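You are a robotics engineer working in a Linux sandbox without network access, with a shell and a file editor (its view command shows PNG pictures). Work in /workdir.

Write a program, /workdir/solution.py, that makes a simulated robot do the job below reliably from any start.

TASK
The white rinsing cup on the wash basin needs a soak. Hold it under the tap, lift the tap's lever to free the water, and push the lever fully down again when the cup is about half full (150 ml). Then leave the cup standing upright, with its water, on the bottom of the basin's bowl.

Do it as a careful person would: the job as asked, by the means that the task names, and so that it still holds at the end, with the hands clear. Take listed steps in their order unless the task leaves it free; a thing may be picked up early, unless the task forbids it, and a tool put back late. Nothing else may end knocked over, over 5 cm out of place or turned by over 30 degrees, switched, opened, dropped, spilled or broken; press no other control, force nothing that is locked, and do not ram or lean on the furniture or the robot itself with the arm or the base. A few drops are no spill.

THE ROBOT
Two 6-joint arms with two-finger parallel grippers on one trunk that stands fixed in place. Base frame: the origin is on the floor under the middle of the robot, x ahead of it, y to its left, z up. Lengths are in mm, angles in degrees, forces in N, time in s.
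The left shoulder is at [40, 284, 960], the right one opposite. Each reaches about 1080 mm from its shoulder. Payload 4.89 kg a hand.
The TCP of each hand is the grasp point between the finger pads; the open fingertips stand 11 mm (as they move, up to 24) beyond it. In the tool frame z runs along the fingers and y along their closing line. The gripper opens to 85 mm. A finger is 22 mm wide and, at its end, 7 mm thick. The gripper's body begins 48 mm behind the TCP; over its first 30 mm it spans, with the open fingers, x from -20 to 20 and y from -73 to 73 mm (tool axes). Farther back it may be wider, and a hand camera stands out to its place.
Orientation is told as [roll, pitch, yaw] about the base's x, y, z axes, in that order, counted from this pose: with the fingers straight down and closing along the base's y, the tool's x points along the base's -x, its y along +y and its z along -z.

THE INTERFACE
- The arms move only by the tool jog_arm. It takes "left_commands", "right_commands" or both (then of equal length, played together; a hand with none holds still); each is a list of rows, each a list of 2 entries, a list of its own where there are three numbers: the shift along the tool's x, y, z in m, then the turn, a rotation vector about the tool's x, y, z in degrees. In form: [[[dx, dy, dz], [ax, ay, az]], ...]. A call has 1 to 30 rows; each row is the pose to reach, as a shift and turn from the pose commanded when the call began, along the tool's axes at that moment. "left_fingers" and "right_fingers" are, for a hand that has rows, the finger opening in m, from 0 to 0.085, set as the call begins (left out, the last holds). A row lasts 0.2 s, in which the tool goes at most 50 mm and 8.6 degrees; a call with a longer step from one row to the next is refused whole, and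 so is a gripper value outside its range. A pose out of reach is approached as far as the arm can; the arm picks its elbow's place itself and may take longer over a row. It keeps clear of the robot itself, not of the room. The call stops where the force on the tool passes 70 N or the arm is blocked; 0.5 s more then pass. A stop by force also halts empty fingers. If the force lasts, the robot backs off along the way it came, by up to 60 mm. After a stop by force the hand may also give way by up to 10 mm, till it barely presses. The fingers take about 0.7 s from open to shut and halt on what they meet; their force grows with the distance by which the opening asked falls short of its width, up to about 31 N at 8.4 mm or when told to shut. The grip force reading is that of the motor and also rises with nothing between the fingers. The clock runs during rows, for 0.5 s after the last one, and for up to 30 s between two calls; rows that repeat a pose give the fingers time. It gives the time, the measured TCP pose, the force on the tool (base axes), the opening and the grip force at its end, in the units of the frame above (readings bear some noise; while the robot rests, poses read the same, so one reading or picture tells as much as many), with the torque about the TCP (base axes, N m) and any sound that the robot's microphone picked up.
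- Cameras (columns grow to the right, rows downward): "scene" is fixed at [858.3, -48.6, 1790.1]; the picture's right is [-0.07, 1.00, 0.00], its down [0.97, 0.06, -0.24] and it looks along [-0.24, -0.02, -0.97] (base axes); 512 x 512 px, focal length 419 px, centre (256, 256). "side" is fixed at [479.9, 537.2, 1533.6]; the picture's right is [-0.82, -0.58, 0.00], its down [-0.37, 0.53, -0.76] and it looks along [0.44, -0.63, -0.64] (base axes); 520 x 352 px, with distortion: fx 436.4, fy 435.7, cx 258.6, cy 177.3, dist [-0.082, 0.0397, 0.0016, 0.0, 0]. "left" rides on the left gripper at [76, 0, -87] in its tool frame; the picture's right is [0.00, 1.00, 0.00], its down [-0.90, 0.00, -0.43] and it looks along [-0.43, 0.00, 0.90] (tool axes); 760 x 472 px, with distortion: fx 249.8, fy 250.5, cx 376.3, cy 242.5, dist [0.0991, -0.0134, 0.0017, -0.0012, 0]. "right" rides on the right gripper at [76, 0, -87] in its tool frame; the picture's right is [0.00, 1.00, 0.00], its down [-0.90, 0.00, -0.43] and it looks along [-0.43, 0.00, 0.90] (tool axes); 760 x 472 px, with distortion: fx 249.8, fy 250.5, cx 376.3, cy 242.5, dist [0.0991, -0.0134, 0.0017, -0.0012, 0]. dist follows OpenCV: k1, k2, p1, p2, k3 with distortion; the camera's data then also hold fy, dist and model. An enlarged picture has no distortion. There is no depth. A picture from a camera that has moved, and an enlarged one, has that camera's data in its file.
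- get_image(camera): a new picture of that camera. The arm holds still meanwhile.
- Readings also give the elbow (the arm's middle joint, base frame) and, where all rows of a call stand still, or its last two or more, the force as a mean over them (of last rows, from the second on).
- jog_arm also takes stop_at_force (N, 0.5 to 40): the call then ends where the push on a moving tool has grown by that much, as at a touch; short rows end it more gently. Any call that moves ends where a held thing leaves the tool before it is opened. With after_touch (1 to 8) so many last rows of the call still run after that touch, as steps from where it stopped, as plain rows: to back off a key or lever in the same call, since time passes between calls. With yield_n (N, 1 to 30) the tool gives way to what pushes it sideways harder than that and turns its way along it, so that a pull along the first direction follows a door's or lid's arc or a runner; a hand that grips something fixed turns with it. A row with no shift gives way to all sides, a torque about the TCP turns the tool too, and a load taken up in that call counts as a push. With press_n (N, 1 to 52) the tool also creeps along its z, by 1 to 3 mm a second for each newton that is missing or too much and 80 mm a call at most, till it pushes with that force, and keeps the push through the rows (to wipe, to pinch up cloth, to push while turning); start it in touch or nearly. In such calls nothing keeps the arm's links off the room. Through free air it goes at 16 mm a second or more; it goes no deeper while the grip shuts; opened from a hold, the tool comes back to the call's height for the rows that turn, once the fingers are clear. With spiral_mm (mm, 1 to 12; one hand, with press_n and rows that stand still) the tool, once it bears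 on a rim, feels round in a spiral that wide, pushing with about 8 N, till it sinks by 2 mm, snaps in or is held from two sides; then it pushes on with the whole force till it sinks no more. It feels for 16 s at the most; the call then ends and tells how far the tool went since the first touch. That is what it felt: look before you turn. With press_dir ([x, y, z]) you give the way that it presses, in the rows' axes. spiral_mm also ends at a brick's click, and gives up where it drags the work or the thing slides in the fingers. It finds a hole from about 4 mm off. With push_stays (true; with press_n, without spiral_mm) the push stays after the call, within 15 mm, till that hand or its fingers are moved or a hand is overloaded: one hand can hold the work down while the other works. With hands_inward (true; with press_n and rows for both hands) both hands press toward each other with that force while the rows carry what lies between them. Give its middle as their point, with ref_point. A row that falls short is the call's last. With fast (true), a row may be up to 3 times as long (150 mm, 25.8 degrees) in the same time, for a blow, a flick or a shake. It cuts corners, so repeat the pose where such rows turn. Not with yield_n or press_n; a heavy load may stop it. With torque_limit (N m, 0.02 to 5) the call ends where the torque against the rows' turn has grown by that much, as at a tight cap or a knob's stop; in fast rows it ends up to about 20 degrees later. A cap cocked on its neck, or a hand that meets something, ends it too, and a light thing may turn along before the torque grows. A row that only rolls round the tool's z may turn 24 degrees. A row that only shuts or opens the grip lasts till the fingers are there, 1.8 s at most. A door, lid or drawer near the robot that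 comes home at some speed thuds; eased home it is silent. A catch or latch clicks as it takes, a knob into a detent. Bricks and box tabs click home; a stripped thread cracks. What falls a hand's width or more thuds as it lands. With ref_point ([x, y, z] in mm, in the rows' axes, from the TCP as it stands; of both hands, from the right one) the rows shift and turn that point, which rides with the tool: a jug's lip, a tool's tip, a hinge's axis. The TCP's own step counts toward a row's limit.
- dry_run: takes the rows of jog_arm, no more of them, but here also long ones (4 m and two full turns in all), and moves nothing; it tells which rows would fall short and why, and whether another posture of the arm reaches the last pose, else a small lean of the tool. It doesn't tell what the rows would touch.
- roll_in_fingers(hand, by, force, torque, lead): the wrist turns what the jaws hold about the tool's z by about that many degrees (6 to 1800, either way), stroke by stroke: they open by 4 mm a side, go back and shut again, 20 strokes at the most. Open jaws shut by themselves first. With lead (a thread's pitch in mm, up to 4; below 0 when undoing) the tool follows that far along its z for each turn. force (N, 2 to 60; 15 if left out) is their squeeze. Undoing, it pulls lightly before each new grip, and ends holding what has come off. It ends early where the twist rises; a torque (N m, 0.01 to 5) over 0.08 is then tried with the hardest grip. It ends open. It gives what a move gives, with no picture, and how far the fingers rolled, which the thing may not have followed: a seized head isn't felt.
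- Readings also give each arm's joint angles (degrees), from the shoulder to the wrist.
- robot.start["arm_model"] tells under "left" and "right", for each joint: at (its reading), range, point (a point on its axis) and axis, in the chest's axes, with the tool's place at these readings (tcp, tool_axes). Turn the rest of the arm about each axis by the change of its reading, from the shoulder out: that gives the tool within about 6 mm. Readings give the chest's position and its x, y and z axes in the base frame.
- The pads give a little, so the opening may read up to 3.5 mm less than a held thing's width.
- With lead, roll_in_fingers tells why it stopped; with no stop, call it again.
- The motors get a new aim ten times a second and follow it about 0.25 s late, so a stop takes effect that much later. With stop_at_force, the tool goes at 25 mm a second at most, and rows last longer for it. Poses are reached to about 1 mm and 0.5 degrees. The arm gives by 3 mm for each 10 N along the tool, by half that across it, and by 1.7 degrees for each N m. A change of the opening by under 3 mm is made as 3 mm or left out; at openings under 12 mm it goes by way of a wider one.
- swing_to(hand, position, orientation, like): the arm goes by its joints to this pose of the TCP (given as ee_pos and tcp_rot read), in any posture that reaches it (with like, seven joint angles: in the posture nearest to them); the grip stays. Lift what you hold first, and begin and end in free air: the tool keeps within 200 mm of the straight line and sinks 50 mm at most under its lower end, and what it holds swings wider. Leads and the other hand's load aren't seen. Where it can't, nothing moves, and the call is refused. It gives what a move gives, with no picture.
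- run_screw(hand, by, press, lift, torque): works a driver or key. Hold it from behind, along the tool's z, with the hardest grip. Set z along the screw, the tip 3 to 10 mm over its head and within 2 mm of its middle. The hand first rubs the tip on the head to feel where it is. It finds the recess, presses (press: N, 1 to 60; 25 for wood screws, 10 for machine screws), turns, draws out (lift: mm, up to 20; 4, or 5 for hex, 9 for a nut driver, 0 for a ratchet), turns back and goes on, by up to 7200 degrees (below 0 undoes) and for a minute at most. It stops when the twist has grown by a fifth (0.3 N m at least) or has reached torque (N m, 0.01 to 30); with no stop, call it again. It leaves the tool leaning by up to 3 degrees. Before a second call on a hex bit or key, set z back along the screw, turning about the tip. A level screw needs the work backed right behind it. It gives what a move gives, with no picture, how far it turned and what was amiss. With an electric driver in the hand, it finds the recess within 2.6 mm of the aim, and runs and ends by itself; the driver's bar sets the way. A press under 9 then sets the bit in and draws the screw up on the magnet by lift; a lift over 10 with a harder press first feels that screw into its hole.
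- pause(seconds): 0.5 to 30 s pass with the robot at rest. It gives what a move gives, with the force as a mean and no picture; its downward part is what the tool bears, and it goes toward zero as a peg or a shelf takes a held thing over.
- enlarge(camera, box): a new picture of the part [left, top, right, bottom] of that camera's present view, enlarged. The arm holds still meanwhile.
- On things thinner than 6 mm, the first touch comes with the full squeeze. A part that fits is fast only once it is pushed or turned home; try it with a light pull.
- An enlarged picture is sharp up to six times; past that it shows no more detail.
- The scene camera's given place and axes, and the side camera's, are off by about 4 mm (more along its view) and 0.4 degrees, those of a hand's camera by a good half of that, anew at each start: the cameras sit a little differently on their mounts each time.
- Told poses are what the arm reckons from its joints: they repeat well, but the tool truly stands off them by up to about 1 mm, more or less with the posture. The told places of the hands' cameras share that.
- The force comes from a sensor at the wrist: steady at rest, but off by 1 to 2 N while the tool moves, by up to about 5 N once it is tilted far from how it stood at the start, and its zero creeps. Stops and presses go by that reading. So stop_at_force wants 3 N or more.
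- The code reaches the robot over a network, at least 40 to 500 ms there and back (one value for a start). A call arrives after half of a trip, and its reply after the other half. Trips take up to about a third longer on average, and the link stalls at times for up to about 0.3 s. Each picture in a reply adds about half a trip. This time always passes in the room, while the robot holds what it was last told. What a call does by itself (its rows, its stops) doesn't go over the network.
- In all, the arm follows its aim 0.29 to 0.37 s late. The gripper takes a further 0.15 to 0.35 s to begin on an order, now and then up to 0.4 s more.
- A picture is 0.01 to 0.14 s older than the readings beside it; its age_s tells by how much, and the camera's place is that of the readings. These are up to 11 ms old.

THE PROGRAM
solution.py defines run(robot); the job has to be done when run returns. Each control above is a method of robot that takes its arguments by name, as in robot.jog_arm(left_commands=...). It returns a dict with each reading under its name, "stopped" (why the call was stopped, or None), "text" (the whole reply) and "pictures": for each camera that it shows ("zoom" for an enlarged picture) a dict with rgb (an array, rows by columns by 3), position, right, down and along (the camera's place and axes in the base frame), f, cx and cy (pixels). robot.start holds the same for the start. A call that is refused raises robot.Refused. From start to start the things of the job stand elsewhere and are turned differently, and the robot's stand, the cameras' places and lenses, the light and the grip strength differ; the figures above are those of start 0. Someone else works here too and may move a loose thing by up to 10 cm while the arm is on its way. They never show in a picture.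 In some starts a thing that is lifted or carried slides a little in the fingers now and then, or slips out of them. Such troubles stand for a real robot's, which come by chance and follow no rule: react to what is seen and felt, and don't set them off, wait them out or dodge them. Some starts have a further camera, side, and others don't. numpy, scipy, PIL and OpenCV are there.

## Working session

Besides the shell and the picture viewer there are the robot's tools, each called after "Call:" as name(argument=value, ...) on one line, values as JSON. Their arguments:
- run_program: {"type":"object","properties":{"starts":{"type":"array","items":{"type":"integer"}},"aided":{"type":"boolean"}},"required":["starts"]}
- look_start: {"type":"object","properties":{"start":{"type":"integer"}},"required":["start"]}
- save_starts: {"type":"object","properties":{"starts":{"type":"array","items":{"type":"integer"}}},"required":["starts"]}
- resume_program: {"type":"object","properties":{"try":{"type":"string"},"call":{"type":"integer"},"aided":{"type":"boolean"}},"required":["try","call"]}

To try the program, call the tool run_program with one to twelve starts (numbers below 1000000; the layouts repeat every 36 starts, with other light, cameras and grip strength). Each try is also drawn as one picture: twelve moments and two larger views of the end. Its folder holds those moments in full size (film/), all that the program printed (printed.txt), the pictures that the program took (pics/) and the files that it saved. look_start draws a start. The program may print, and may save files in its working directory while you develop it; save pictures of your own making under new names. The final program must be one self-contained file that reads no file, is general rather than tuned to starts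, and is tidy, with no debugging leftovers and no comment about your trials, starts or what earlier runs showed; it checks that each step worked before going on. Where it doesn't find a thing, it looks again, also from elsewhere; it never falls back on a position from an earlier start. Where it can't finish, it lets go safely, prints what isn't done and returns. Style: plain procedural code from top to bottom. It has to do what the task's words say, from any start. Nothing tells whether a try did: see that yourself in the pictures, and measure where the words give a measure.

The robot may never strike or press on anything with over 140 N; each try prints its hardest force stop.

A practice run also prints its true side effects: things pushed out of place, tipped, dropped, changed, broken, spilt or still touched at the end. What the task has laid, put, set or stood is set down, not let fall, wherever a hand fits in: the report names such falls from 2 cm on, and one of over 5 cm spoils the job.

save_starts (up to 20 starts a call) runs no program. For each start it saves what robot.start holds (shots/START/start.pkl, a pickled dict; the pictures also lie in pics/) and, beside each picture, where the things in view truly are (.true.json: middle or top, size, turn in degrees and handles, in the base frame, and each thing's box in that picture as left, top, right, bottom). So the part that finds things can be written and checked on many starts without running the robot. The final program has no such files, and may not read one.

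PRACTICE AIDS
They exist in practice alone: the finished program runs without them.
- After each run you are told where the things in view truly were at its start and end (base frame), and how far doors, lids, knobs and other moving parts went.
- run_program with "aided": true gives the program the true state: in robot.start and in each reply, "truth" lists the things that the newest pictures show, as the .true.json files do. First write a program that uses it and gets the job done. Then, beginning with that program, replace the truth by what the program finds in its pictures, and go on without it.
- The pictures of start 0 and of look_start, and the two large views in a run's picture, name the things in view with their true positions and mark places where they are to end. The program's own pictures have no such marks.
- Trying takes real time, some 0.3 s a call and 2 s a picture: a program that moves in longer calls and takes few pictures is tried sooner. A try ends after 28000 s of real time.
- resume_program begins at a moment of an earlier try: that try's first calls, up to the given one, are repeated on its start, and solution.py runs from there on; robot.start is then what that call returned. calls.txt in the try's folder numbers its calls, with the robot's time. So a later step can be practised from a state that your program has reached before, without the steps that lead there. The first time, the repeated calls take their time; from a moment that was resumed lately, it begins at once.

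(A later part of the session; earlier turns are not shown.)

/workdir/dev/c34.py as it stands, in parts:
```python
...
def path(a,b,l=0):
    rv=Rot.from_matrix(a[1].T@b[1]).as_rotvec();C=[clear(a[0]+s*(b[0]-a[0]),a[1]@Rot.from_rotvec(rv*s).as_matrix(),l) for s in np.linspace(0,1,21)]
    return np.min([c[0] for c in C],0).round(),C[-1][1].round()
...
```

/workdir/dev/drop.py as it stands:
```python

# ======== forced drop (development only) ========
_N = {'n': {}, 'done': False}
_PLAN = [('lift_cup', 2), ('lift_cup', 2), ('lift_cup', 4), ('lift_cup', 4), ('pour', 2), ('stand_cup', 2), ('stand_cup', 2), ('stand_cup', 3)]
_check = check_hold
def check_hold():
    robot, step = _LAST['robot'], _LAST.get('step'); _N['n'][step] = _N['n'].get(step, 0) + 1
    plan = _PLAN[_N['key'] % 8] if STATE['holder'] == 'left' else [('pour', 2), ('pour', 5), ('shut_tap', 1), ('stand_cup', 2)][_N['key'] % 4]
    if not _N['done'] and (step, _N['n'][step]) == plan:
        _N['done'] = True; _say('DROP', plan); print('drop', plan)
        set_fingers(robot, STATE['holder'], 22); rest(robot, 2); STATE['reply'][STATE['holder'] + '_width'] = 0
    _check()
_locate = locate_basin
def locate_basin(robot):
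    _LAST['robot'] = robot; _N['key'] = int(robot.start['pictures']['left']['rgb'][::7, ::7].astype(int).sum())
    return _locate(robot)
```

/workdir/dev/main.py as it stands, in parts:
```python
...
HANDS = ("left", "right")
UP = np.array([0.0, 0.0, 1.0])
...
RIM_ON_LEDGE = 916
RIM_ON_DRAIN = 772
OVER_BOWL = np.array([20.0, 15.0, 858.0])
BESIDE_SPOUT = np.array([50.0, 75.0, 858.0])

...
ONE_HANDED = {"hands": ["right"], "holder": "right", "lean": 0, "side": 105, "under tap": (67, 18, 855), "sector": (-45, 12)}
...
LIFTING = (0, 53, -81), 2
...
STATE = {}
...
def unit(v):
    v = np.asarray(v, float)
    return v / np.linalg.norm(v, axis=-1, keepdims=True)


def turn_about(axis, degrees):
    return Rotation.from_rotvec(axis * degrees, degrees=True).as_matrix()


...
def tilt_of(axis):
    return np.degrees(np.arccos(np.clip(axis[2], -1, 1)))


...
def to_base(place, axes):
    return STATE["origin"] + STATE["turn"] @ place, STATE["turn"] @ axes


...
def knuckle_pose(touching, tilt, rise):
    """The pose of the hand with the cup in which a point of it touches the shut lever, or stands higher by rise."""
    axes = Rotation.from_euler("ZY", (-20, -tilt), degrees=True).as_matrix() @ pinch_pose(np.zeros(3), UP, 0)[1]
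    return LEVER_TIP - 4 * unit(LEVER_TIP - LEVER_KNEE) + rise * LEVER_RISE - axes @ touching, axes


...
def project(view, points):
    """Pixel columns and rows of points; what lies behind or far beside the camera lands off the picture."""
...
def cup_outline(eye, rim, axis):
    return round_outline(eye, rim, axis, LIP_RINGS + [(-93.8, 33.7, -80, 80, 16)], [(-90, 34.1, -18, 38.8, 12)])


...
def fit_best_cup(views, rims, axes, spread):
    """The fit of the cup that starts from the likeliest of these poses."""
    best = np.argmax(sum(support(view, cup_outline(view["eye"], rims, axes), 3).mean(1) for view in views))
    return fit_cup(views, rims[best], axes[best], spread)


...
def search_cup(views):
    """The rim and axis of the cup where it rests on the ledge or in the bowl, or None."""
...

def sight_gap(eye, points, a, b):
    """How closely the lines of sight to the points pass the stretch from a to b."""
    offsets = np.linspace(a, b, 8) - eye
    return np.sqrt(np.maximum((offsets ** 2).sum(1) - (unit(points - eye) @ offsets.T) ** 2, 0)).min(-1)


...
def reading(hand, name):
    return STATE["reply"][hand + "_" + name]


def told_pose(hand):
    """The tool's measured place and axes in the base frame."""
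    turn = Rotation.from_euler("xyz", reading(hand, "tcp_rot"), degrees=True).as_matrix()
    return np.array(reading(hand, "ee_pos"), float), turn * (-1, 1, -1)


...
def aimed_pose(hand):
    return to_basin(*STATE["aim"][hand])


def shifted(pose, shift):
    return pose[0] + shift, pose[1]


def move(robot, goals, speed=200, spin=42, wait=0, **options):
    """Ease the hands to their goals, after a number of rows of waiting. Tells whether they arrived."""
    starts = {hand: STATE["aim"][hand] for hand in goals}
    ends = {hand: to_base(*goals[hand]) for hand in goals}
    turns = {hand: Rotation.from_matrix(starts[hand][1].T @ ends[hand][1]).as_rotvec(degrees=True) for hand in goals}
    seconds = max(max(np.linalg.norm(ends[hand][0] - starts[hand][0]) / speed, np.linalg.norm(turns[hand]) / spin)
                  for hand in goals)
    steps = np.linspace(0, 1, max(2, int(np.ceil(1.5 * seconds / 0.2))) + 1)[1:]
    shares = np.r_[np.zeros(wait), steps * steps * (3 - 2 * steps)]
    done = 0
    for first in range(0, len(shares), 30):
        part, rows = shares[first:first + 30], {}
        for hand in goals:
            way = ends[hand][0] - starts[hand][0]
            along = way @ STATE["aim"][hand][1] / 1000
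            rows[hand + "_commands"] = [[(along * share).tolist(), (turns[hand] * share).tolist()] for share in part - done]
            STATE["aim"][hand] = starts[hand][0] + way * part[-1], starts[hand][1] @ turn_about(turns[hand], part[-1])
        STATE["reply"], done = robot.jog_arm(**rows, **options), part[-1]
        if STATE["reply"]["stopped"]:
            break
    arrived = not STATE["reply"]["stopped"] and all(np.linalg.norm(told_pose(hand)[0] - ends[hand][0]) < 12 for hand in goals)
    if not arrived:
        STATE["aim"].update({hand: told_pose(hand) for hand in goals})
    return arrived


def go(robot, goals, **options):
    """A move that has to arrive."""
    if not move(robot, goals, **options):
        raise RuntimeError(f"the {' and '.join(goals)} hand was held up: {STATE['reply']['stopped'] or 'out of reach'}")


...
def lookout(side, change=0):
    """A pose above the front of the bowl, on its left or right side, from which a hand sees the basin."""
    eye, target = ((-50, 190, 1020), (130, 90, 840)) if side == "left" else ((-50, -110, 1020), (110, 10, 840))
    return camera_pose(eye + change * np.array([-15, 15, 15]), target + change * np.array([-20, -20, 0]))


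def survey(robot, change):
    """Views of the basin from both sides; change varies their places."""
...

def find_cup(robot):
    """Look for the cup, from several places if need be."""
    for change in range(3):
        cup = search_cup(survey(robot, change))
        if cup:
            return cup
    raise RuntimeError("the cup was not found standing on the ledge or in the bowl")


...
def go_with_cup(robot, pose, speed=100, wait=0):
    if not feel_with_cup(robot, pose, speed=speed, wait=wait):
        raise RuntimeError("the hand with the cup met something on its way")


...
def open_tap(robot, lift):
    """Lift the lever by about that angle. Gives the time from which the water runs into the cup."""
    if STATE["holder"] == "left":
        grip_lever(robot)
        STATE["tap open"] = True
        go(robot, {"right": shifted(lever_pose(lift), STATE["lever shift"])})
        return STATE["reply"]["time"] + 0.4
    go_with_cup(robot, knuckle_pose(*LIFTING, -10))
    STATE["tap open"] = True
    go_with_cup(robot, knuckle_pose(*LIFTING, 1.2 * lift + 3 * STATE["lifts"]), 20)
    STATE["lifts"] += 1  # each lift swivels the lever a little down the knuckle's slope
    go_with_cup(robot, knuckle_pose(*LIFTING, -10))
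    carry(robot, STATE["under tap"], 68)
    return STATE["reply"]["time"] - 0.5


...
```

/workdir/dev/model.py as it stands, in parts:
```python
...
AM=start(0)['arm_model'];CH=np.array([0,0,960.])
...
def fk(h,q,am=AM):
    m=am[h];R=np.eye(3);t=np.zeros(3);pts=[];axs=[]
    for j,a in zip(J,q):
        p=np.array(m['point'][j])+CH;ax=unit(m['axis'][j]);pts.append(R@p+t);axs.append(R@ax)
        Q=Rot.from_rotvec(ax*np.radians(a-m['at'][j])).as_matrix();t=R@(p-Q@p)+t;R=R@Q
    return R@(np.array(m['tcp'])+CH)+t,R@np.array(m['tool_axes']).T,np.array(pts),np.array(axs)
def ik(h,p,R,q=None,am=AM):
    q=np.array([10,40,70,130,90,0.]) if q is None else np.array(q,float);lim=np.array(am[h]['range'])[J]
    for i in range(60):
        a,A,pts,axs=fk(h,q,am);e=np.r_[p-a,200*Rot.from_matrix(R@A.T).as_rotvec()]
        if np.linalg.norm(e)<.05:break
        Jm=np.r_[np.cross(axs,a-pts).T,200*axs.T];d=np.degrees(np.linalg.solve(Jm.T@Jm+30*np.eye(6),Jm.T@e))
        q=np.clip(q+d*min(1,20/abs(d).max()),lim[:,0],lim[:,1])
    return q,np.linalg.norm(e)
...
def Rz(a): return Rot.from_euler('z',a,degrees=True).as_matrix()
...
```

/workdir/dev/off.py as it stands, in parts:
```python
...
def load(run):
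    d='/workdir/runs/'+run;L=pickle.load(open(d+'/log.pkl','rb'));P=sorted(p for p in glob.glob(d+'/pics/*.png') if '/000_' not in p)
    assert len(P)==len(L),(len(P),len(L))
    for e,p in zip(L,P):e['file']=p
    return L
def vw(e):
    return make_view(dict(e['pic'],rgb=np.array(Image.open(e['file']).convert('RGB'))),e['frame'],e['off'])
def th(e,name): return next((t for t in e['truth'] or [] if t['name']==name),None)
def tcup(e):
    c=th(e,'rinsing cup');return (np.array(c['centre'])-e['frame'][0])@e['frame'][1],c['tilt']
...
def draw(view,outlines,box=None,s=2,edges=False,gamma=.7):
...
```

```bash
cd /workdir/dev; python3 - <<'E'
from model import *
print(AM['right']['range'], AM['right']['point'])
import main as M
M.STATE.update(origin=np.array([501.,-638,0]),turn=Rz(-45))
for side,q0 in(('right',[-58,2,124,140,72,-49]),('left',[-22,14,110,139,106,47])):
  for c in(-1,0,1,2):
    p,R=M.to_base(*M.lookout(side,c));q,e=ik('right',p,R,q0);print(side,c,q.round(1),round(e,2),M.lookout(side,c)[0].round(), fk('right',q)[2].round().tolist())
E
cd ..; python3 -c "
from PIL import Image
im=Image.open('runs/039_start484/film/11_179s.png');print(im.size);im.resize((im.width*2,im.height*2)).save('v/a.png')"
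```

```text
[[-170.0, 170.0], [-95.0, 112.0], [0.0, 0.0], [2.0, 164.0], [-66.0, 273.0], [-170.0, 170.0], [-175.0, 175.0]] [[60.0, -420.0, 0.0], [44.0, -282.9, 0.0], [44.0, -282.9, 0.0], [91.0, -409.3, 423.8], [480.2, -363.9, 434.0], [465.5, -237.7, 434.0], [564.6, -226.1, 333.8]]
right -1 [-59.6  -0.7 127.5 142.9  66.3 -54.4] 0.0 [ 44. -51. 965.] [[60.0, -420.0, 960.0], [179.0, -350.0, 960.0], [64.0, -412.0, 1385.0], [222.0, -683.0, 1150.0], [332.0, -619.0, 1150.0], [428.0, -703.0, 1090.0]]
right 0 [-56.   -2.1 126.  139.5  73.5 -45.6] 0.0 [ 33. -48. 969.] [[60.0, -420.0, 960.0], [174.0, -343.0, 960.0], [57.0, -403.0, 1385.0], [239.0, -673.0, 1166.0], [344.0, -602.0, 1166.0], [436.0, -687.0, 1100.0]]
right 1 [-52.9  -3.  124.  134.6  80.1 -35.5] 0.05 [ 20. -48. 974.] [[60.0, -420.0, 960.0], [170.0, -337.0, 960.0], [52.0, -398.0, 1384.0], [255.0, -666.0, 1182.0], [356.0, -589.0, 1182.0], [442.0, -675.0, 1110.0]]
right 2 [-50.8  -3.8 121.9 128.6  85.3 -23.8] 0.0 [  7. -51. 980.] [[60.0, -420.0, 960.0], [167.0, -333.0, 960.0], [48.0, -394.0, 1384.0], [266.0, -662.0, 1199.0], [365.0, -581.0, 1199.0], [444.0, -666.0, 1119.0]]
left -1 [-21.9  15.5 109.3 143.3 106.2  39.8] 0.0 [ 64. 140. 957.] [[60.0, -420.0, 960.0], [112.0, -292.0, 960.0], [168.0, -456.0, 1370.0], [467.0, -576.0, 1146.0], [514.0, -458.0, 1146.0], [620.0, -531.0, 1087.0]]
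left 0 [-20.1  13.3 108.3 135.9 108.7  51.6] 0.0 [ 41. 140. 971.] [[60.0, -420.0, 960.0], [108.0, -290.0, 960.0], [154.0, -447.0, 1374.0], [468.0, -562.0, 1168.0], [511.0, -443.0, 1168.0], [613.0, -514.0, 1101.0]]
left 1 [-18.1  11.2 107.3 128.9 110.7  62.7] 0.04 [ 17. 142. 985.] [[60.0, -420.0, 960.0], [103.0, -289.0, 960.0], [141.0, -439.0, 1377.0], [468.0, -546.0, 1190.0], [508.0, -425.0, 1190.0], [606.0, -495.0, 1116.0]]
left 2 [-15.8   9.5 105.9 122.1 112.4  72.8] 0.0 [  -7.  147. 1001.] [[60.0, -420.0, 960.0], [98.0, -287.0, 960.0], [129.0, -432.0, 1379.0], [470.0, -529.0, 1211.0], [505.0, -407.0, 1211.0], [600.0, -473.0, 1131.0]]
(640, 400)
```

View /workdir/v/a.png

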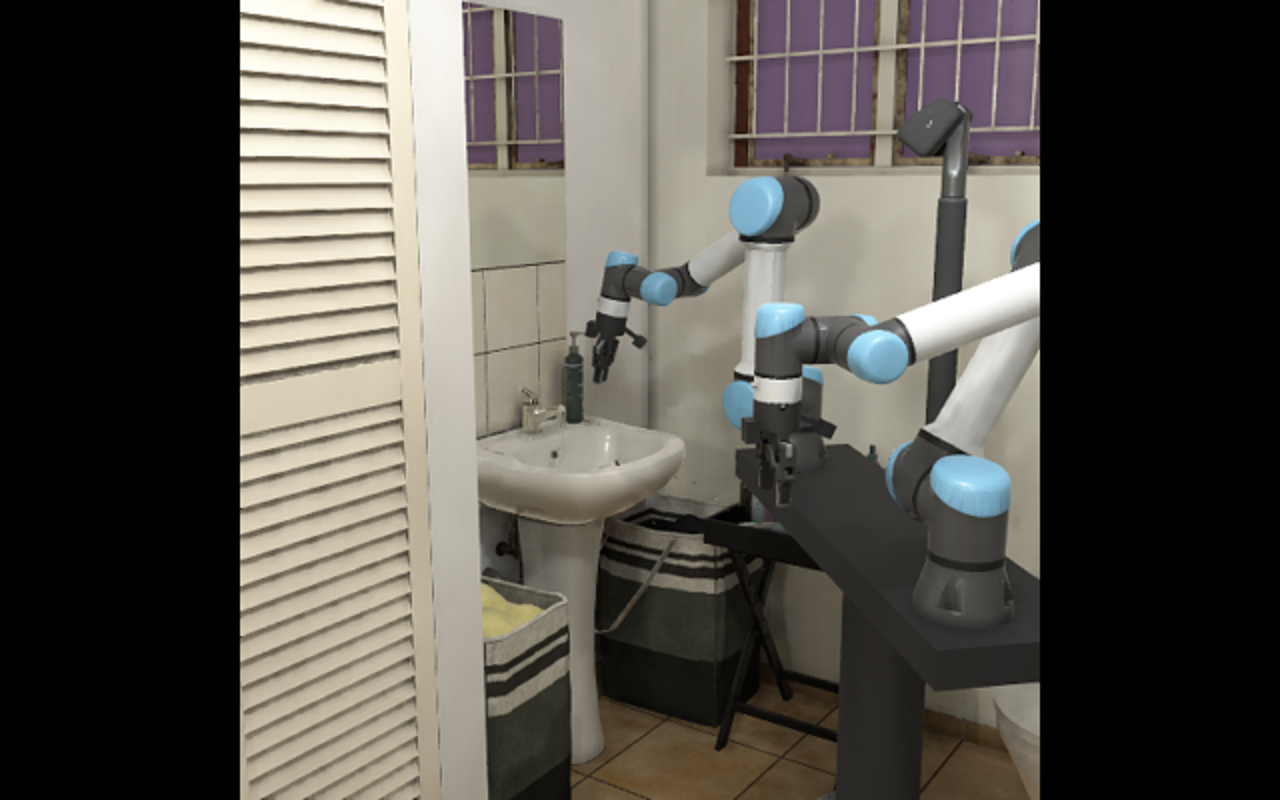

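```bash
cd /workdir/dev; cat > x6.py <<'E'


def run(robot):
    np.set_printoptions(precision=1, suppress=True, linewidth=200)
    STATE.update({"reply": robot.start, "origin": np.array([501., -638, 0]), "turn": turn_about(UP, -45),
                  "hold": None, "at lever": False, "tap open": False, **ONE_HANDED})
    STATE["aim"] = {hand: told_pose(hand) for hand in HANDS}
    for spin, goals in ((42, [("right", 2), ("left", 1), ("right", 2), ("left", 2), ("right", 0), ("left", 0), ("right", 1), ("left", 1)]), (30, [("right", 2), ("left", 1), ("right", 2), ("left", 2)])):
        for g in goals:
            t = STATE["reply"]["time"]; a = STATE["aim"]["right"][1]
            ok = move(robot, {"right": lookout(*g)}, speed=240, spin=spin)
            print(spin, g, ok, round(STATE["reply"]["time"] - t, 1), round(np.degrees(Rotation.from_matrix(a.T @ STATE["aim"]["right"][1]).magnitude())), reading("right", "joint angles"), reading("right", "contact_force"), (STATE["reply"]["stopped"] or "")[:60])
E
cat main.py x6.py > ../solution.py; cat ../runs/029*/printed.txt | cut -c1-300 | tail
```

```text
right_tcp_rot: [0.0, -11.5, -30.2]
right_contact_force: [0.7, 0.2, -0.1]
right_wrist_torque: [-0.03, 0.08, -0.02]
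right_width: 85.1
right_grip_force: 0.0
right_joint angles: [-54.1, -4.5, 0.0, 123.1, 128.2, 84.5, -23.3]
right_elbow: [46.2, -388.9, 1384.0]
right joints allow a turn about the tool's z of: [190.0, -150.0]
chest position: [2.3, 19.8, 959.7]
chest axes: [[1.0, -0.0001, -0.0027], [0.0, 0.9997, -0.0229], [0.0027, 0.0229, 0.9997]]
```

Call:
resume_program(try="039_start484", call=86)

```text
start 484: the program ran to its end; ended at 216 s after 12 calls; force stops 0; side effects: tooth cup tipped; tooth cup was dropped, not set down; rinsing cup was let fall 6 cm into its place; picture: runs/040_start484/film.png
truly, at the start (base frame, mm): rinsing cup middle [678.0, -706.0, 868.0], turned -82.0 degrees; wash basin top [501.0, -638.0, 677.0], turned -135.0 degrees; hair oil spray spray button middle [63.0, -555.0, 759.0], slid to -0.0 (shut 0.0, open 5.0)
truly, at the end (base frame, mm): rinsing cup middle [475.0, -634.0, 719.0], turned 82.0 degrees; wash basin top [501.0, -638.0, 677.0], turned -135.0 degrees; basin tap lever middle [638.0, -756.0, 915.0], turned to 6.9 degrees (shut 0.0, open 26.0); basin tap heat collar middle [633.0, -764.0, 889.0], turned to 5.2 degrees (shut -45.0, open 45.0); face wash bottle pump middle [504.0, -881.0, 1048.0], slid to -0.0 (shut 0.0, open 14.0); face wash bottle middle [510.0, -883.0, 920.0], turned -103.0 degrees
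truly, parts that move: hair oil spray spray button slides from 0 (shut) to 5 (open) mm: -0 at the start, -0 to -0 on the way, -0 at the end; basin tap lever turns from 0 (shut) to 26 (open) degrees: -0 at the start, -0 to 6.9 on the way, 6.9 at the end; basin tap heat collar turns from -45 (shut) to 45 (open) degrees: -0 at the start, -0 to 5.2 on the way, 5.2 at the end; face wash bottle pump slides from 0 (shut) to 14 (open) mm: -0 at the start, -0 to -0 on the way, -0 at the end; basin stop valve turns from 0 (shut) to 90 (open) degrees: 90 at the start, 90 to 90 on the way, 90 at the end
42 ('right', 2) True 2.9 57 [-53.3, -1.2, 0.0, 121.6, 129.7, 83.9, -26.0] [1.5, 0.4, 0.7] 
42 ('left', 1) True 2.9 57 [-20.9, 11.8, 0.0, 108.4, 131.3, 108.9, 60.3] [-0.2, -1.3, 1.4] 
42 ('right', 2) True 3.0 57 [-53.4, -1.2, 0.0, 121.8, 130.0, 83.8, -25.9] [1.6, 0.3, 0.7] 
42 ('left', 2) True 3.1 64 [-18.7, 9.8, 0.0, 107.0, 124.3, 110.7, 70.0] [-0.1, -1.0, 0.2] 
42 ('right', 0) True 3.8 82 [-58.3, 1.0, 0.0, 125.2, 140.1, 72.1, -47.6] [2.2, 0.8, 1.7] 
42 ('left', 0) True 3.1 66 [-22.9, 14.1, 0.0, 109.1, 137.9, 106.5, 49.2] [0.3, 0.1, 1.1] 
42 ('right', 1) True 2.9 58 [-55.5, -0.3, 0.0, 123.6, 135.6, 78.5, -37.6] [2.0, 0.2, 0.8] 
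42 ('left', 1) True 3.1 67 [-20.8, 11.9, 0.0, 108.3, 131.3, 109.2, 60.1] [-0.2, -0.6, 0.0] 
30 ('right', 2) False 4.2 57 [-53.3, -1.2, 0.0, 121.6, 129.8, 83.9, -25.8] [1.2, 0.6, 1.0] stopped in row 15 (right hand): the arm was blocked; the com
30 ('left', 1) True 3.7 57 [-20.8, 11.9, 0.0, 108.2, 130.9, 109.0, 60.0] [0.2, -0.8, 0.4] 
30 ('right', 2) True 3.7 57 [-53.3, -1.2, 0.0, 121.5, 129.7, 83.9, -26.3] [1.2, 0.8, 1.5] 
30 ('left', 2) True 4.1 64 [-18.5, 9.9, 0.0, 107.1, 124.4, 111.0, 70.3] [-0.5, -1.1, 0.2]
```

```bash
cd /workdir; cp dev/main.py solution.py; cd dev; python3 - <<'E'
from off import *
import os
for d in sorted(glob.glob('/workdir/runs/0*_start*')):
    if not os.path.exists(d+'/log.pkl'): continue
    try: L=pickle.load(open(d+'/log.pkl','rb'))
    except Exception: continue
    try: E=[e for e in L if th(e,'rinsing cup') and th(e,'rinsing cup')['tilt']>25]
    except Exception: continue
    if E:
        e=E[-1];c=th(e,'rinsing cup')
        print(d[14:],len(E),[x['cam'][0]+str(x['n']) for x in E][:8],tcup(e) if 'frame' in e else None,{k:v for k,v in c.items() if k not in('name','centre','box','size','tilt')})
E
```

```text
016_start0 2 ['l21', 'r22'] (array([ -1.12, -31.38, 720.52]), 74) {'yaw': -1.0, 'foot_top_z': [649.0, 786.0]}
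016_start1 2 ['l23', 'r24'] (array([ 17.76,  21.14, 720.05]), 94) {'yaw': -59.0, 'foot_top_z': [663.0, 779.0]}
016_start2 2 ['l21', 'r22'] (array([ -9.85, -44.55, 718.88]), 71) {'yaw': -8.0, 'foot_top_z': [646.0, 793.0]}
016_start4 2 ['l21', 'r22'] (array([  6.79, -31.75, 718.21]), 73) {'yaw': -54.0, 'foot_top_z': [654.0, 781.0]}
016_start6 2 ['l22', 'r23'] (array([-12.56, -27.79, 717.83]), 73) {'yaw': -61.0, 'foot_top_z': [647.0, 789.0]}
016_start7 2 ['l22', 'r23'] (array([-14.67, -13.74, 718.55]), 71) {'yaw': 160.0, 'foot_top_z': [655.0, 783.0]}
016_start8 2 ['l21', 'r22'] (array([ -3.82, -10.61, 715.14]), 77) {'yaw': 37.0, 'foot_top_z': [653.0, 778.0]}
016_start9 2 ['l21', 'r22'] (array([ 14.23, -11.79, 716.63]), 77) {'yaw': 27.0, 'foot_top_z': [646.0, 786.0]}
026_start0 6 ['l43', 'r44', 'l46', 'r47', 'l49', 'r50'] (array([  9.79, -45.37, 722.65]), 71) {'yaw': 18.0, 'foot_top_z': [652.0, 787.0]}
026_start16 1 ['r41'] (array([ -8.56,   3.54, 718.82]), 74) {'yaw': -137.0, 'foot_top_z': [663.0, 773.0]}
026_start4 6 ['l56', 'r57', 'l59', 'r60', 'l62', 'r63'] (array([  0.03, -11.9 , 715.95]), 77) {'yaw': -35.0, 'foot_top_z': [646.0, 786.0]}
026_start52 1 ['r38'] (array([ -0.82, -27.37, 718.07]), 74) {'yaw': 175.0, 'foot_top_z': [654.0, 780.0]}
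026_start6 6 ['l26', 'r27', 'l29', 'r30', 'l32', 'r33'] (array([-29.52,  11.33, 720.76]), 67) {'yaw': -82.0, 'foot_top_z': [648.0, 795.0]}
026_start7 6 ['l43', 'r44', 'l46', 'r47', 'l49', 'r50'] (array([ 18.41, -24.8 , 716.55]), 74) {'yaw': -148.0, 'foot_top_z': [646.0, 789.0]}
026_start8 6 ['l24', 'r25', 'l27', 'r28', 'l30', 'r31'] (array([ -4.09, -16.64, 717.18]), 76) {'yaw': -19.0, 'foot_top_z': [647.0, 787.0]}
026_start88 1 ['r49'] (array([ -1.46,  -8.89, 716.92]), 79) {'yaw': -57.0, 'foot_top_z': [648.0, 784.0]}
027_start124 6 ['r46', 'r48', 'r50', 'r52', 'r54', 'r56'] (array([ -2.05,  12.36, 717.08]), 87) {'yaw': -57.0, 'foot_top_z': [661.0, 774.0]}
027_start16 6 ['r41', 'r43', 'r45', 'r47', 'r49', 'r51'] (array([ 13.26, -32.65, 718.82]), 73) {'yaw': -28.0, 'foot_top_z': [646.0, 789.0]}
027_start52 4 ['r41', 'r43', 'r45', 'r47'] (array([ -0.55, -30.16, 717.82]), 74) {'yaw': -112.0, 'foot_top_z': [654.0, 780.0]}
027_start88 6 ['r54', 'r56', 'r58', 'r60', 'r62', 'r64'] (array([  2.  ,   1.65, 717.06]), 83) {'yaw': -35.0, 'foot_top_z': [650.0, 783.0]}
027_start9 6 ['l42', 'r43', 'l45', 'r46', 'l48', 'r49'] (array([ 21.29, -37.6 , 719.6 ]), 71) {'yaw': -36.0, 'foot_top_z': [655.0, 783.0]}
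038_start268 1 ['r75'] (array([  6.6 ,  35.28, 790.94]), 29) {'yaw': -120.0, 'foot_top_z': [722.0, 859.0]}
039_start484 4 ['r81', 'r83', 'r85', 'r87'] (array([-21.04, -13.23, 718.56]), 71) {'yaw': 82.0, 'foot_top_z': [653.0, 786.0]}
```

```bash
cd /workdir/dev; cat > c51.py <<'E'
from off import *
RUNS='016_start0 016_start1 016_start2 016_start4 016_start6 016_start7 016_start8 016_start9 026_start0 026_start4 026_start6 026_start7 026_start8 027_start124 027_start16 027_start52 027_start88 027_start9 039_start484'.split()
def lying():
    x,y,az,tilt=np.mgrid[-48:49:6,-48:49:6,0:360:10,70:101:15].reshape(4,-1)
    az,tilt=np.radians(az),np.radians(tilt)
    axes=np.c_[np.cos(az)*np.sin(tilt),np.sin(az)*np.sin(tilt),np.cos(tilt)]
    return np.c_[x,y,0*x+718]+48*axes,axes
if __name__=='__main__':
  ims=[];out={}
  for r in RUNS:
    L=load(r);E=[e for e in L if th(e,'rinsing cup') and th(e,'rinsing cup')['tilt']>55][:2]
    V=[vw(e) for e in E];t=time.time()
    rim,axis,q=fit_best_cup(V,*lying(),(4,3,.08));t=time.time()-t
    c,tl=tcup(E[0]);az=np.degrees(np.arctan2(axis[1],axis[0]))
    print(r,'q %.2f'%q,'err',rim-48*axis-c,'tilt %.0f/%d'%(tilt_of(axis),tl),'az %.0f'%az,'centre',c,'%.1fs'%t, 'standing',search_cup(V) is not None)
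    out[r]=(rim,axis,q)
    v=V[0];u,w=project(v,c[None]);ims.append(draw(v,[cup_outline(v['eye'],rim,axis)],(u[0]-80,w[0]-80,u[0]+80,w[0]+80),1.5))
  pickle.dump(out,open('../v/lying.pkl','wb'))
  H=max(i.shape[0] for i in ims);W=max(i.shape[1] for i in ims);B=np.zeros((H*4,W*5,3),np.uint8)
  for k,i in enumerate(ims):B[k//5*H:k//5*H+i.shape[0],k%5*W:k%5*W+i.shape[1]]=i
  Image.fromarray(B).save('../v/a.png')
E
python3 c51.py
```

```text
016_start0 q 0.55 err [-0.53 -2.8  -0.69] tilt 73/74 az -98 centre [ -1.12 -31.38 720.52] 7.3s standing False
016_start1 q 0.45 err [-3.19 -2.44  1.33] tilt 91/94 az -161 centre [ 17.76  21.14 720.05] 4.8s standing False
016_start2 q 0.38 err [-1.54 -1.46  0.82] tilt 70/71 az -119 centre [ -9.85 -44.55 718.88] 4.9s standing False
016_start4 q 0.56 err [ 0.78 -2.16  1.51] tilt 73/73 az -89 centre [  6.79 -31.75 718.21] 6.1s standing False
016_start6 q 0.38 err [-3.65 -1.97  1.5 ] tilt 70/73 az -140 centre [-12.56 -27.79 717.83] 7.5s standing False
016_start7 q 0.69 err [-1.23 -1.68  0.75] tilt 71/71 az -169 centre [-14.67 -13.74 718.55] 6.0s standing False
016_start8 q 0.46 err [-1.   -2.8   3.02] tilt 76/77 az -96 centre [ -3.82 -10.61 715.14] 9.0s standing False
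016_start9 q 0.51 err [ 0.26 -0.32  1.5 ] tilt 76/77 az -72 centre [ 14.23 -11.79 716.63] 4.0s standing False
026_start0 q 0.49 err [ 0.32 -3.26 -1.56] tilt 70/71 az -78 centre [  9.79 -45.37 722.65] 4.7s standing False
026_start4 q 0.48 err [ 0.04 -1.9   1.25] tilt 76/77 az -108 centre [  0.03 -11.9  715.95] 5.4s standing False
026_start6 q 0.63 err [-1.59 -0.23  0.63] tilt 67/67 az 174 centre [-29.52  11.33 720.76] 5.3s standing False
026_start7 q 0.51 err [-0.33 -2.16  2.79] tilt 73/74 az -80 centre [ 18.41 -24.8  716.55] 2.9s standing False
026_start8 q 0.42 err [-0.23 -1.8   0.69] tilt 75/76 az -132 centre [ -4.09 -16.64 717.18] 5.9s standing False
027_start124 q 0.48 err [-0.47 -0.68  3.04] tilt 86/87 az -103 centre [ -2.05  12.36 717.08] 6.4s standing False
027_start16 q 0.50 err [-1.76 -2.61  1.77] tilt 73/73 az -97 centre [ 13.26 -32.65 718.82] 6.0s standing False
027_start52 q 0.41 err [ 1.04 -2.93  0.92] tilt 72/74 az -103 centre [ -0.55 -30.16 717.82] 5.9s standing False
027_start88 q 0.47 err [-0.96  0.07  0.32] tilt 83/83 az -72 centre [  2.     1.65 717.06] 5.2s standing False
027_start9 q 0.51 err [ 0.53 -0.26  0.24] tilt 71/71 az -68 centre [ 21.29 -37.6  719.6 ] 9.2s standing False
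039_start484 q 0.41 err [ 0.55 -0.57  1.44] tilt 74/71 az -147 centre [-21.04 -13.23 718.56] 3.7s standing False
```

View /workdir/v/a.png

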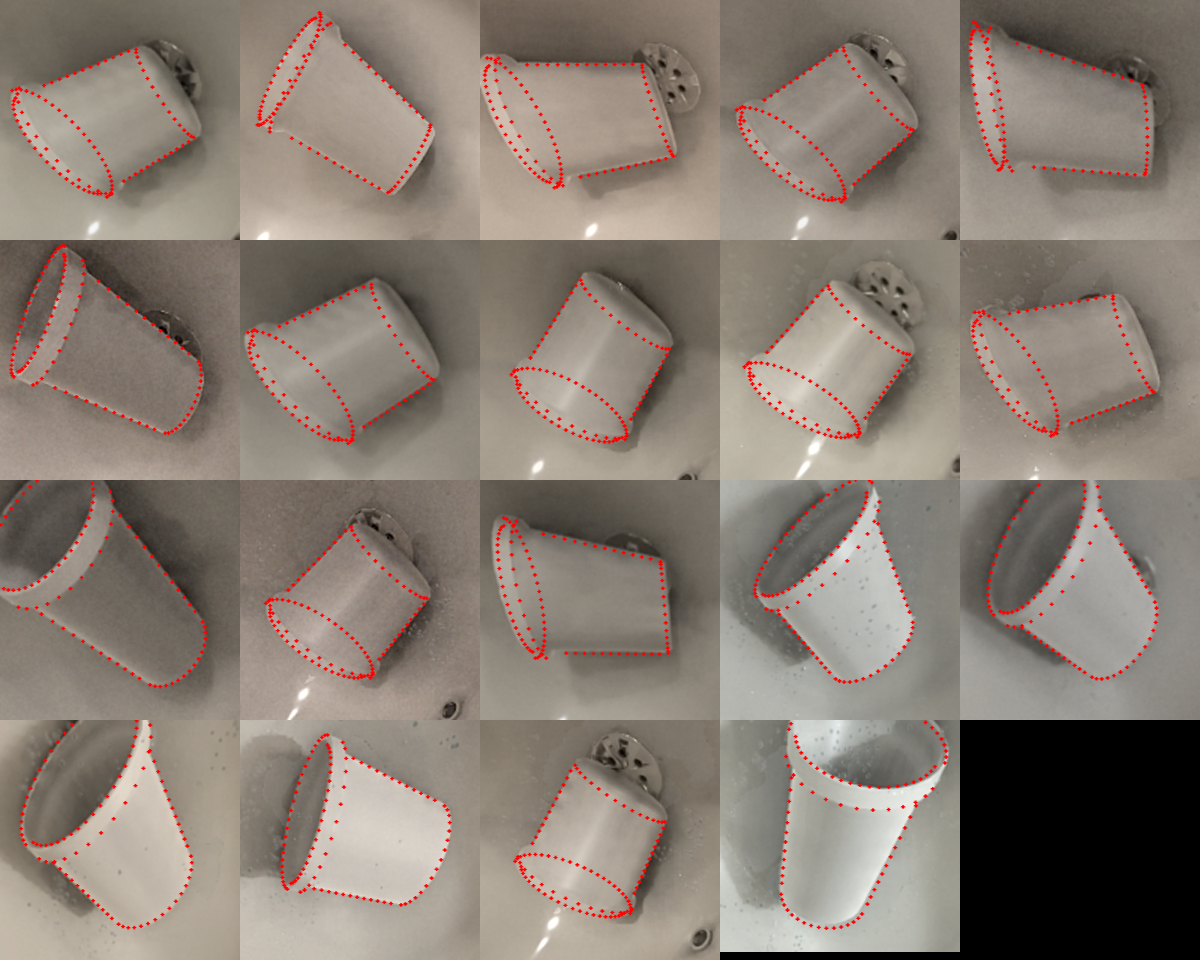

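```bash
cd /workdir/dev; python3 - <<'E'
s=open('main.py').read()
def rep(a,b):
    global s
    assert s.count(a)==1,a
    s=s.replace(a,b)
rep('''    arrived = not STATE["reply"]["stopped"] and all(np.linalg.norm(told_pose(hand)[0] - ends[hand][0]) < 12 for hand in goals)
    if not arrived:
        STATE["aim"].update({hand: told_pose(hand) for hand in goals})
    return arrived
''','''    stop, miss = STATE["reply"]["stopped"], max(np.linalg.norm(told_pose(hand)[0] - ends[hand][0]) for hand in goals)
    if not stop and miss < 12:
        return True
    STATE["aim"].update({hand: told_pose(hand) for hand in goals})
    return miss < 3 and "blocked" in stop  # an arm that halts only at its goal has arrived all the same
''')
rep('''    go_with_cup(robot, knuckle_pose(*LIFTING, -10))
    STATE["tap open"] = True
''','''    STATE["tap open"] = True
    go_with_cup(robot, knuckle_pose(*LIFTING, -10))
''')
rep('''def sight_gap(''','''def search_lying_cup(views):
    """The rim and axis of the cup where it lies on its side in the bowl, or None."""
    x, y, bearing, tilt = np.mgrid[-48:49:8, -48:49:8, 0:360:12, 70:101:15].reshape(4, -1)
    axes = Rotation.from_euler("yz", np.c_[tilt, bearing], degrees=True).apply(UP)
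    rim, axis, quality = fit_best_cup(views, np.c_[x, y, 0 * x + MIDDLE_LYING] + 48 * axes, axes, (5, 3, 0.1))
    return (rim, axis) if quality > 0.28 else None


def sight_gap(''')
rep('''RIM_ON_DRAIN = 772
''','''RIM_ON_DRAIN = 772
MIDDLE_LYING = 718
''')
rep('''def find_cup(robot):
    """Look for the cup, from several places if need be."""
    for change in range(3):
        cup = search_cup(survey(robot, change))
        if cup:
            return cup
''','''def right_cup(robot, rim, axis):
    """Tip the lying cup onto its foot: the shut right fingers reach into its mouth and lead the top of its lip."""
    hinge = unit(np.cross(axis, UP))
    top = np.cross(hinge, axis)
    foot = rim - 96 * axis - 32 * top
    angles = np.linspace(-8, tilt_of(axis) - 10, 5)[:, None]
    arc = foot + turn_about(hinge, angles) @ (rim + 39 * top - foot) + 11 * np.cross(UP, hinge)
    if arc[:, 0].max() > 45:
        raise RuntimeError("the fallen cup lies too near the spout to be stood up")
    down = turn_about(np.array([0, 1, 0]), 180)
    if STATE["holder"] == "left":
        go(robot, {"left": shifted(lookout("left"), (-30, 110, 30))})
    go(robot, {"right": (arc[0] + 70 * UP, down)}, right_fingers=0.0)
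    for place in arc:
        if not move(robot, {"right": (place, down)}, speed=40, stop_at_force=6):
            break
    go(robot, {"right": shifted(aimed_pose("right"), 120 * UP)}, speed=80)
    go(robot, {"right": lookout("right")}, right_fingers=0.036)


def find_cup(robot):
    """Look for the standing cup, from several places if need be. A cup that lies in the bowl is stood up."""
    for change in (0, 1, 2, 0, 1):
        views = survey(robot, change)
        if cup := search_cup(views):
            return cup
        if cup := search_lying_cup(views):
            right_cup(robot, *cup)
''')
open('main.py','w').write(s)
E
cat > c52.py <<'E'
from c51 import *
for r in RUNS:
    L=load(r);E=[e for e in L if th(e,'rinsing cup') and th(e,'rinsing cup')['tilt']>55][:2]
    V=[vw(e) for e in E];t=time.time();c=search_lying_cup(V);t=time.time()-t
    if not c: print(r,None);continue
    rim,axis=c;cc,tl=tcup(E[0])
    hinge = unit(np.cross(axis, UP));top = np.cross(hinge, axis);foot = rim - 96 * axis - 32 * top
    arc = foot + turn_about(hinge, np.linspace(-8, tilt_of(axis) - 10, 5)[:, None]) @ (rim + 39 * top - foot) + 11 * np.cross(UP, hinge)
    print(r,(rim-48*axis-cc).round(),'%.0f/%d'%(tilt_of(axis),tl),'%.1fs'%t,arc[0].round(),arc[2].round(),arc[4].round(), 'absent:',search_lying_cup([vw(e) for e in L[:2]]))
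E
python3 c52.py
sed -i "s/^_PLAN = .*/_PLAN = [('lift_cup', 4), ('lift_cup', 3), ('lift_cup', 4), ('pour', 2), ('pour', 3), ('stand_cup', 1), ('stand_cup', 1), ('stand_cup', 2)]/; s/\[('pour', 2), ('pour', 5), ('shut_tap', 1), ('stand_cup', 2)\]/[('pour', 1), ('pour', 5), ('shut_tap', 1), ('stand_cup', 1)]/" drop.py; cat main.py wrap.py drop.py > ../solution.py
```

```text
016_start0 [-1. -3. -1.] 73/74 3.1s [-10. -92. 760.] [ -1. -27. 793.] [ 10.  44. 782.] absent: None
016_start1 [-3. -2.  1.] 91/94 1.4s [-50.  -3. 745.] [ 15.  19. 804.] [101.  48. 797.] absent: None
016_start2 [ 0.  1. -5.] 72/71 2.1s [-38. -94. 755.] [ -6. -37. 787.] [ 29.  25. 776.] absent: None
016_start4 [ 1. -2.  1.] 73/73 1.5s [  9. -92. 760.] [  7. -27. 793.] [  6.  45. 782.] absent: None
016_start6 [-4. -2.  2.] 70/73 1.3s [-59. -66. 762.] [-10. -25. 791.] [ 43.  19. 780.] absent: None
016_start7 [-1. -2.  1.] 71/71 3.3s [-72. -26. 761.] [ -9. -14. 792.] [ 60.  -0. 780.] absent: None
016_start8 [-1. -3.  3.] 76/77 1.4s [-10. -74. 756.] [ -4.  -8. 793.] [  3.  68. 783.] absent: None
016_start9 [ 0. -0.  1.] 77/77 1.9s [ 33. -70. 755.] [ 13.  -6. 793.] [-11.  66. 782.] absent: None
026_start0 [ 0. -3. -2.] 70/71 2.1s [  21. -103.  764.] [  9. -41. 793.] [ -5.  26. 781.] absent: None
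026_start4 [ 0. -2.  1.] 76/77 1.1s [-18. -71. 755.] [  2.  -8. 792.] [ 25.  64. 782.] absent: None
026_start6 [-2.  0.  1.] 67/67 2.2s [-85.  16. 767.] [-23.  11. 792.] [ 42.   4. 780.] absent: None
026_start7 [-0. -2.  3.] 73/74 2.3s [ 28. -84. 759.] [ 17. -20. 793.] [  4.  51. 782.] absent: None
026_start8 [-0. -2.  1.] 75/76 1.8s [-44. -63. 757.] [ -0. -14. 792.] [ 49.  42. 781.] absent: None
027_start124 [-1. -1.  3.] 87/87 4.0s [-18. -53. 748.] [ -2.  14. 800.] [ 18.  98. 792.] absent: None
027_start16 [-2. -3.  2.] 73/73 1.3s [  4. -93. 761.] [ 12. -29. 794.] [ 22.  43. 783.] absent: None
027_start52 [ 1. -3.  1.] 73/74 2.1s [-13. -89. 760.] [  2. -26. 792.] [ 18.  43. 781.] absent: None
027_start88 [-1.  0.  0.] 83/83 2.2s [ 21. -60. 749.] [ -0.   5. 796.] [-26.  83. 787.] absent: None
027_start9 [ 1. -0.  0.] 71/71 1.2s [ 43. -91. 762.] [ 19. -31. 792.] [ -7.  34. 781.] absent: None
039_start484 [ 1. -1.  1.] 74/71 2.2s [-70. -45. 760.] [-15. -10. 794.] [ 47.  29. 783.] absent: None
```

```bash
cd /workdir/dev; python3 - <<'E'
s=open('main.py').read()
def rep(a,b):
    global s
    assert s.count(a)==1,a
    s=s.replace(a,b)
rep("np.linspace(-8, tilt_of(axis) - 10, 5)","np.linspace(-8, tilt_of(axis) - 22, 5)")
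rep('''    if arc[:, 0].max() > 45:
        raise RuntimeError("the fallen cup lies too near the spout to be stood up")
''','''    if arc[0, 0] > 50:
        raise RuntimeError("the fallen cup lies with its mouth under the spout, out of the fingers' reach")
    arc[:, 0] = np.minimum(arc[:, 0], 28)  # the hand stays in front of the spout
''')
open('main.py','w').write(s)
E
cat main.py wrap.py drop.py > ../solution.py
```

```text
(no output)
```

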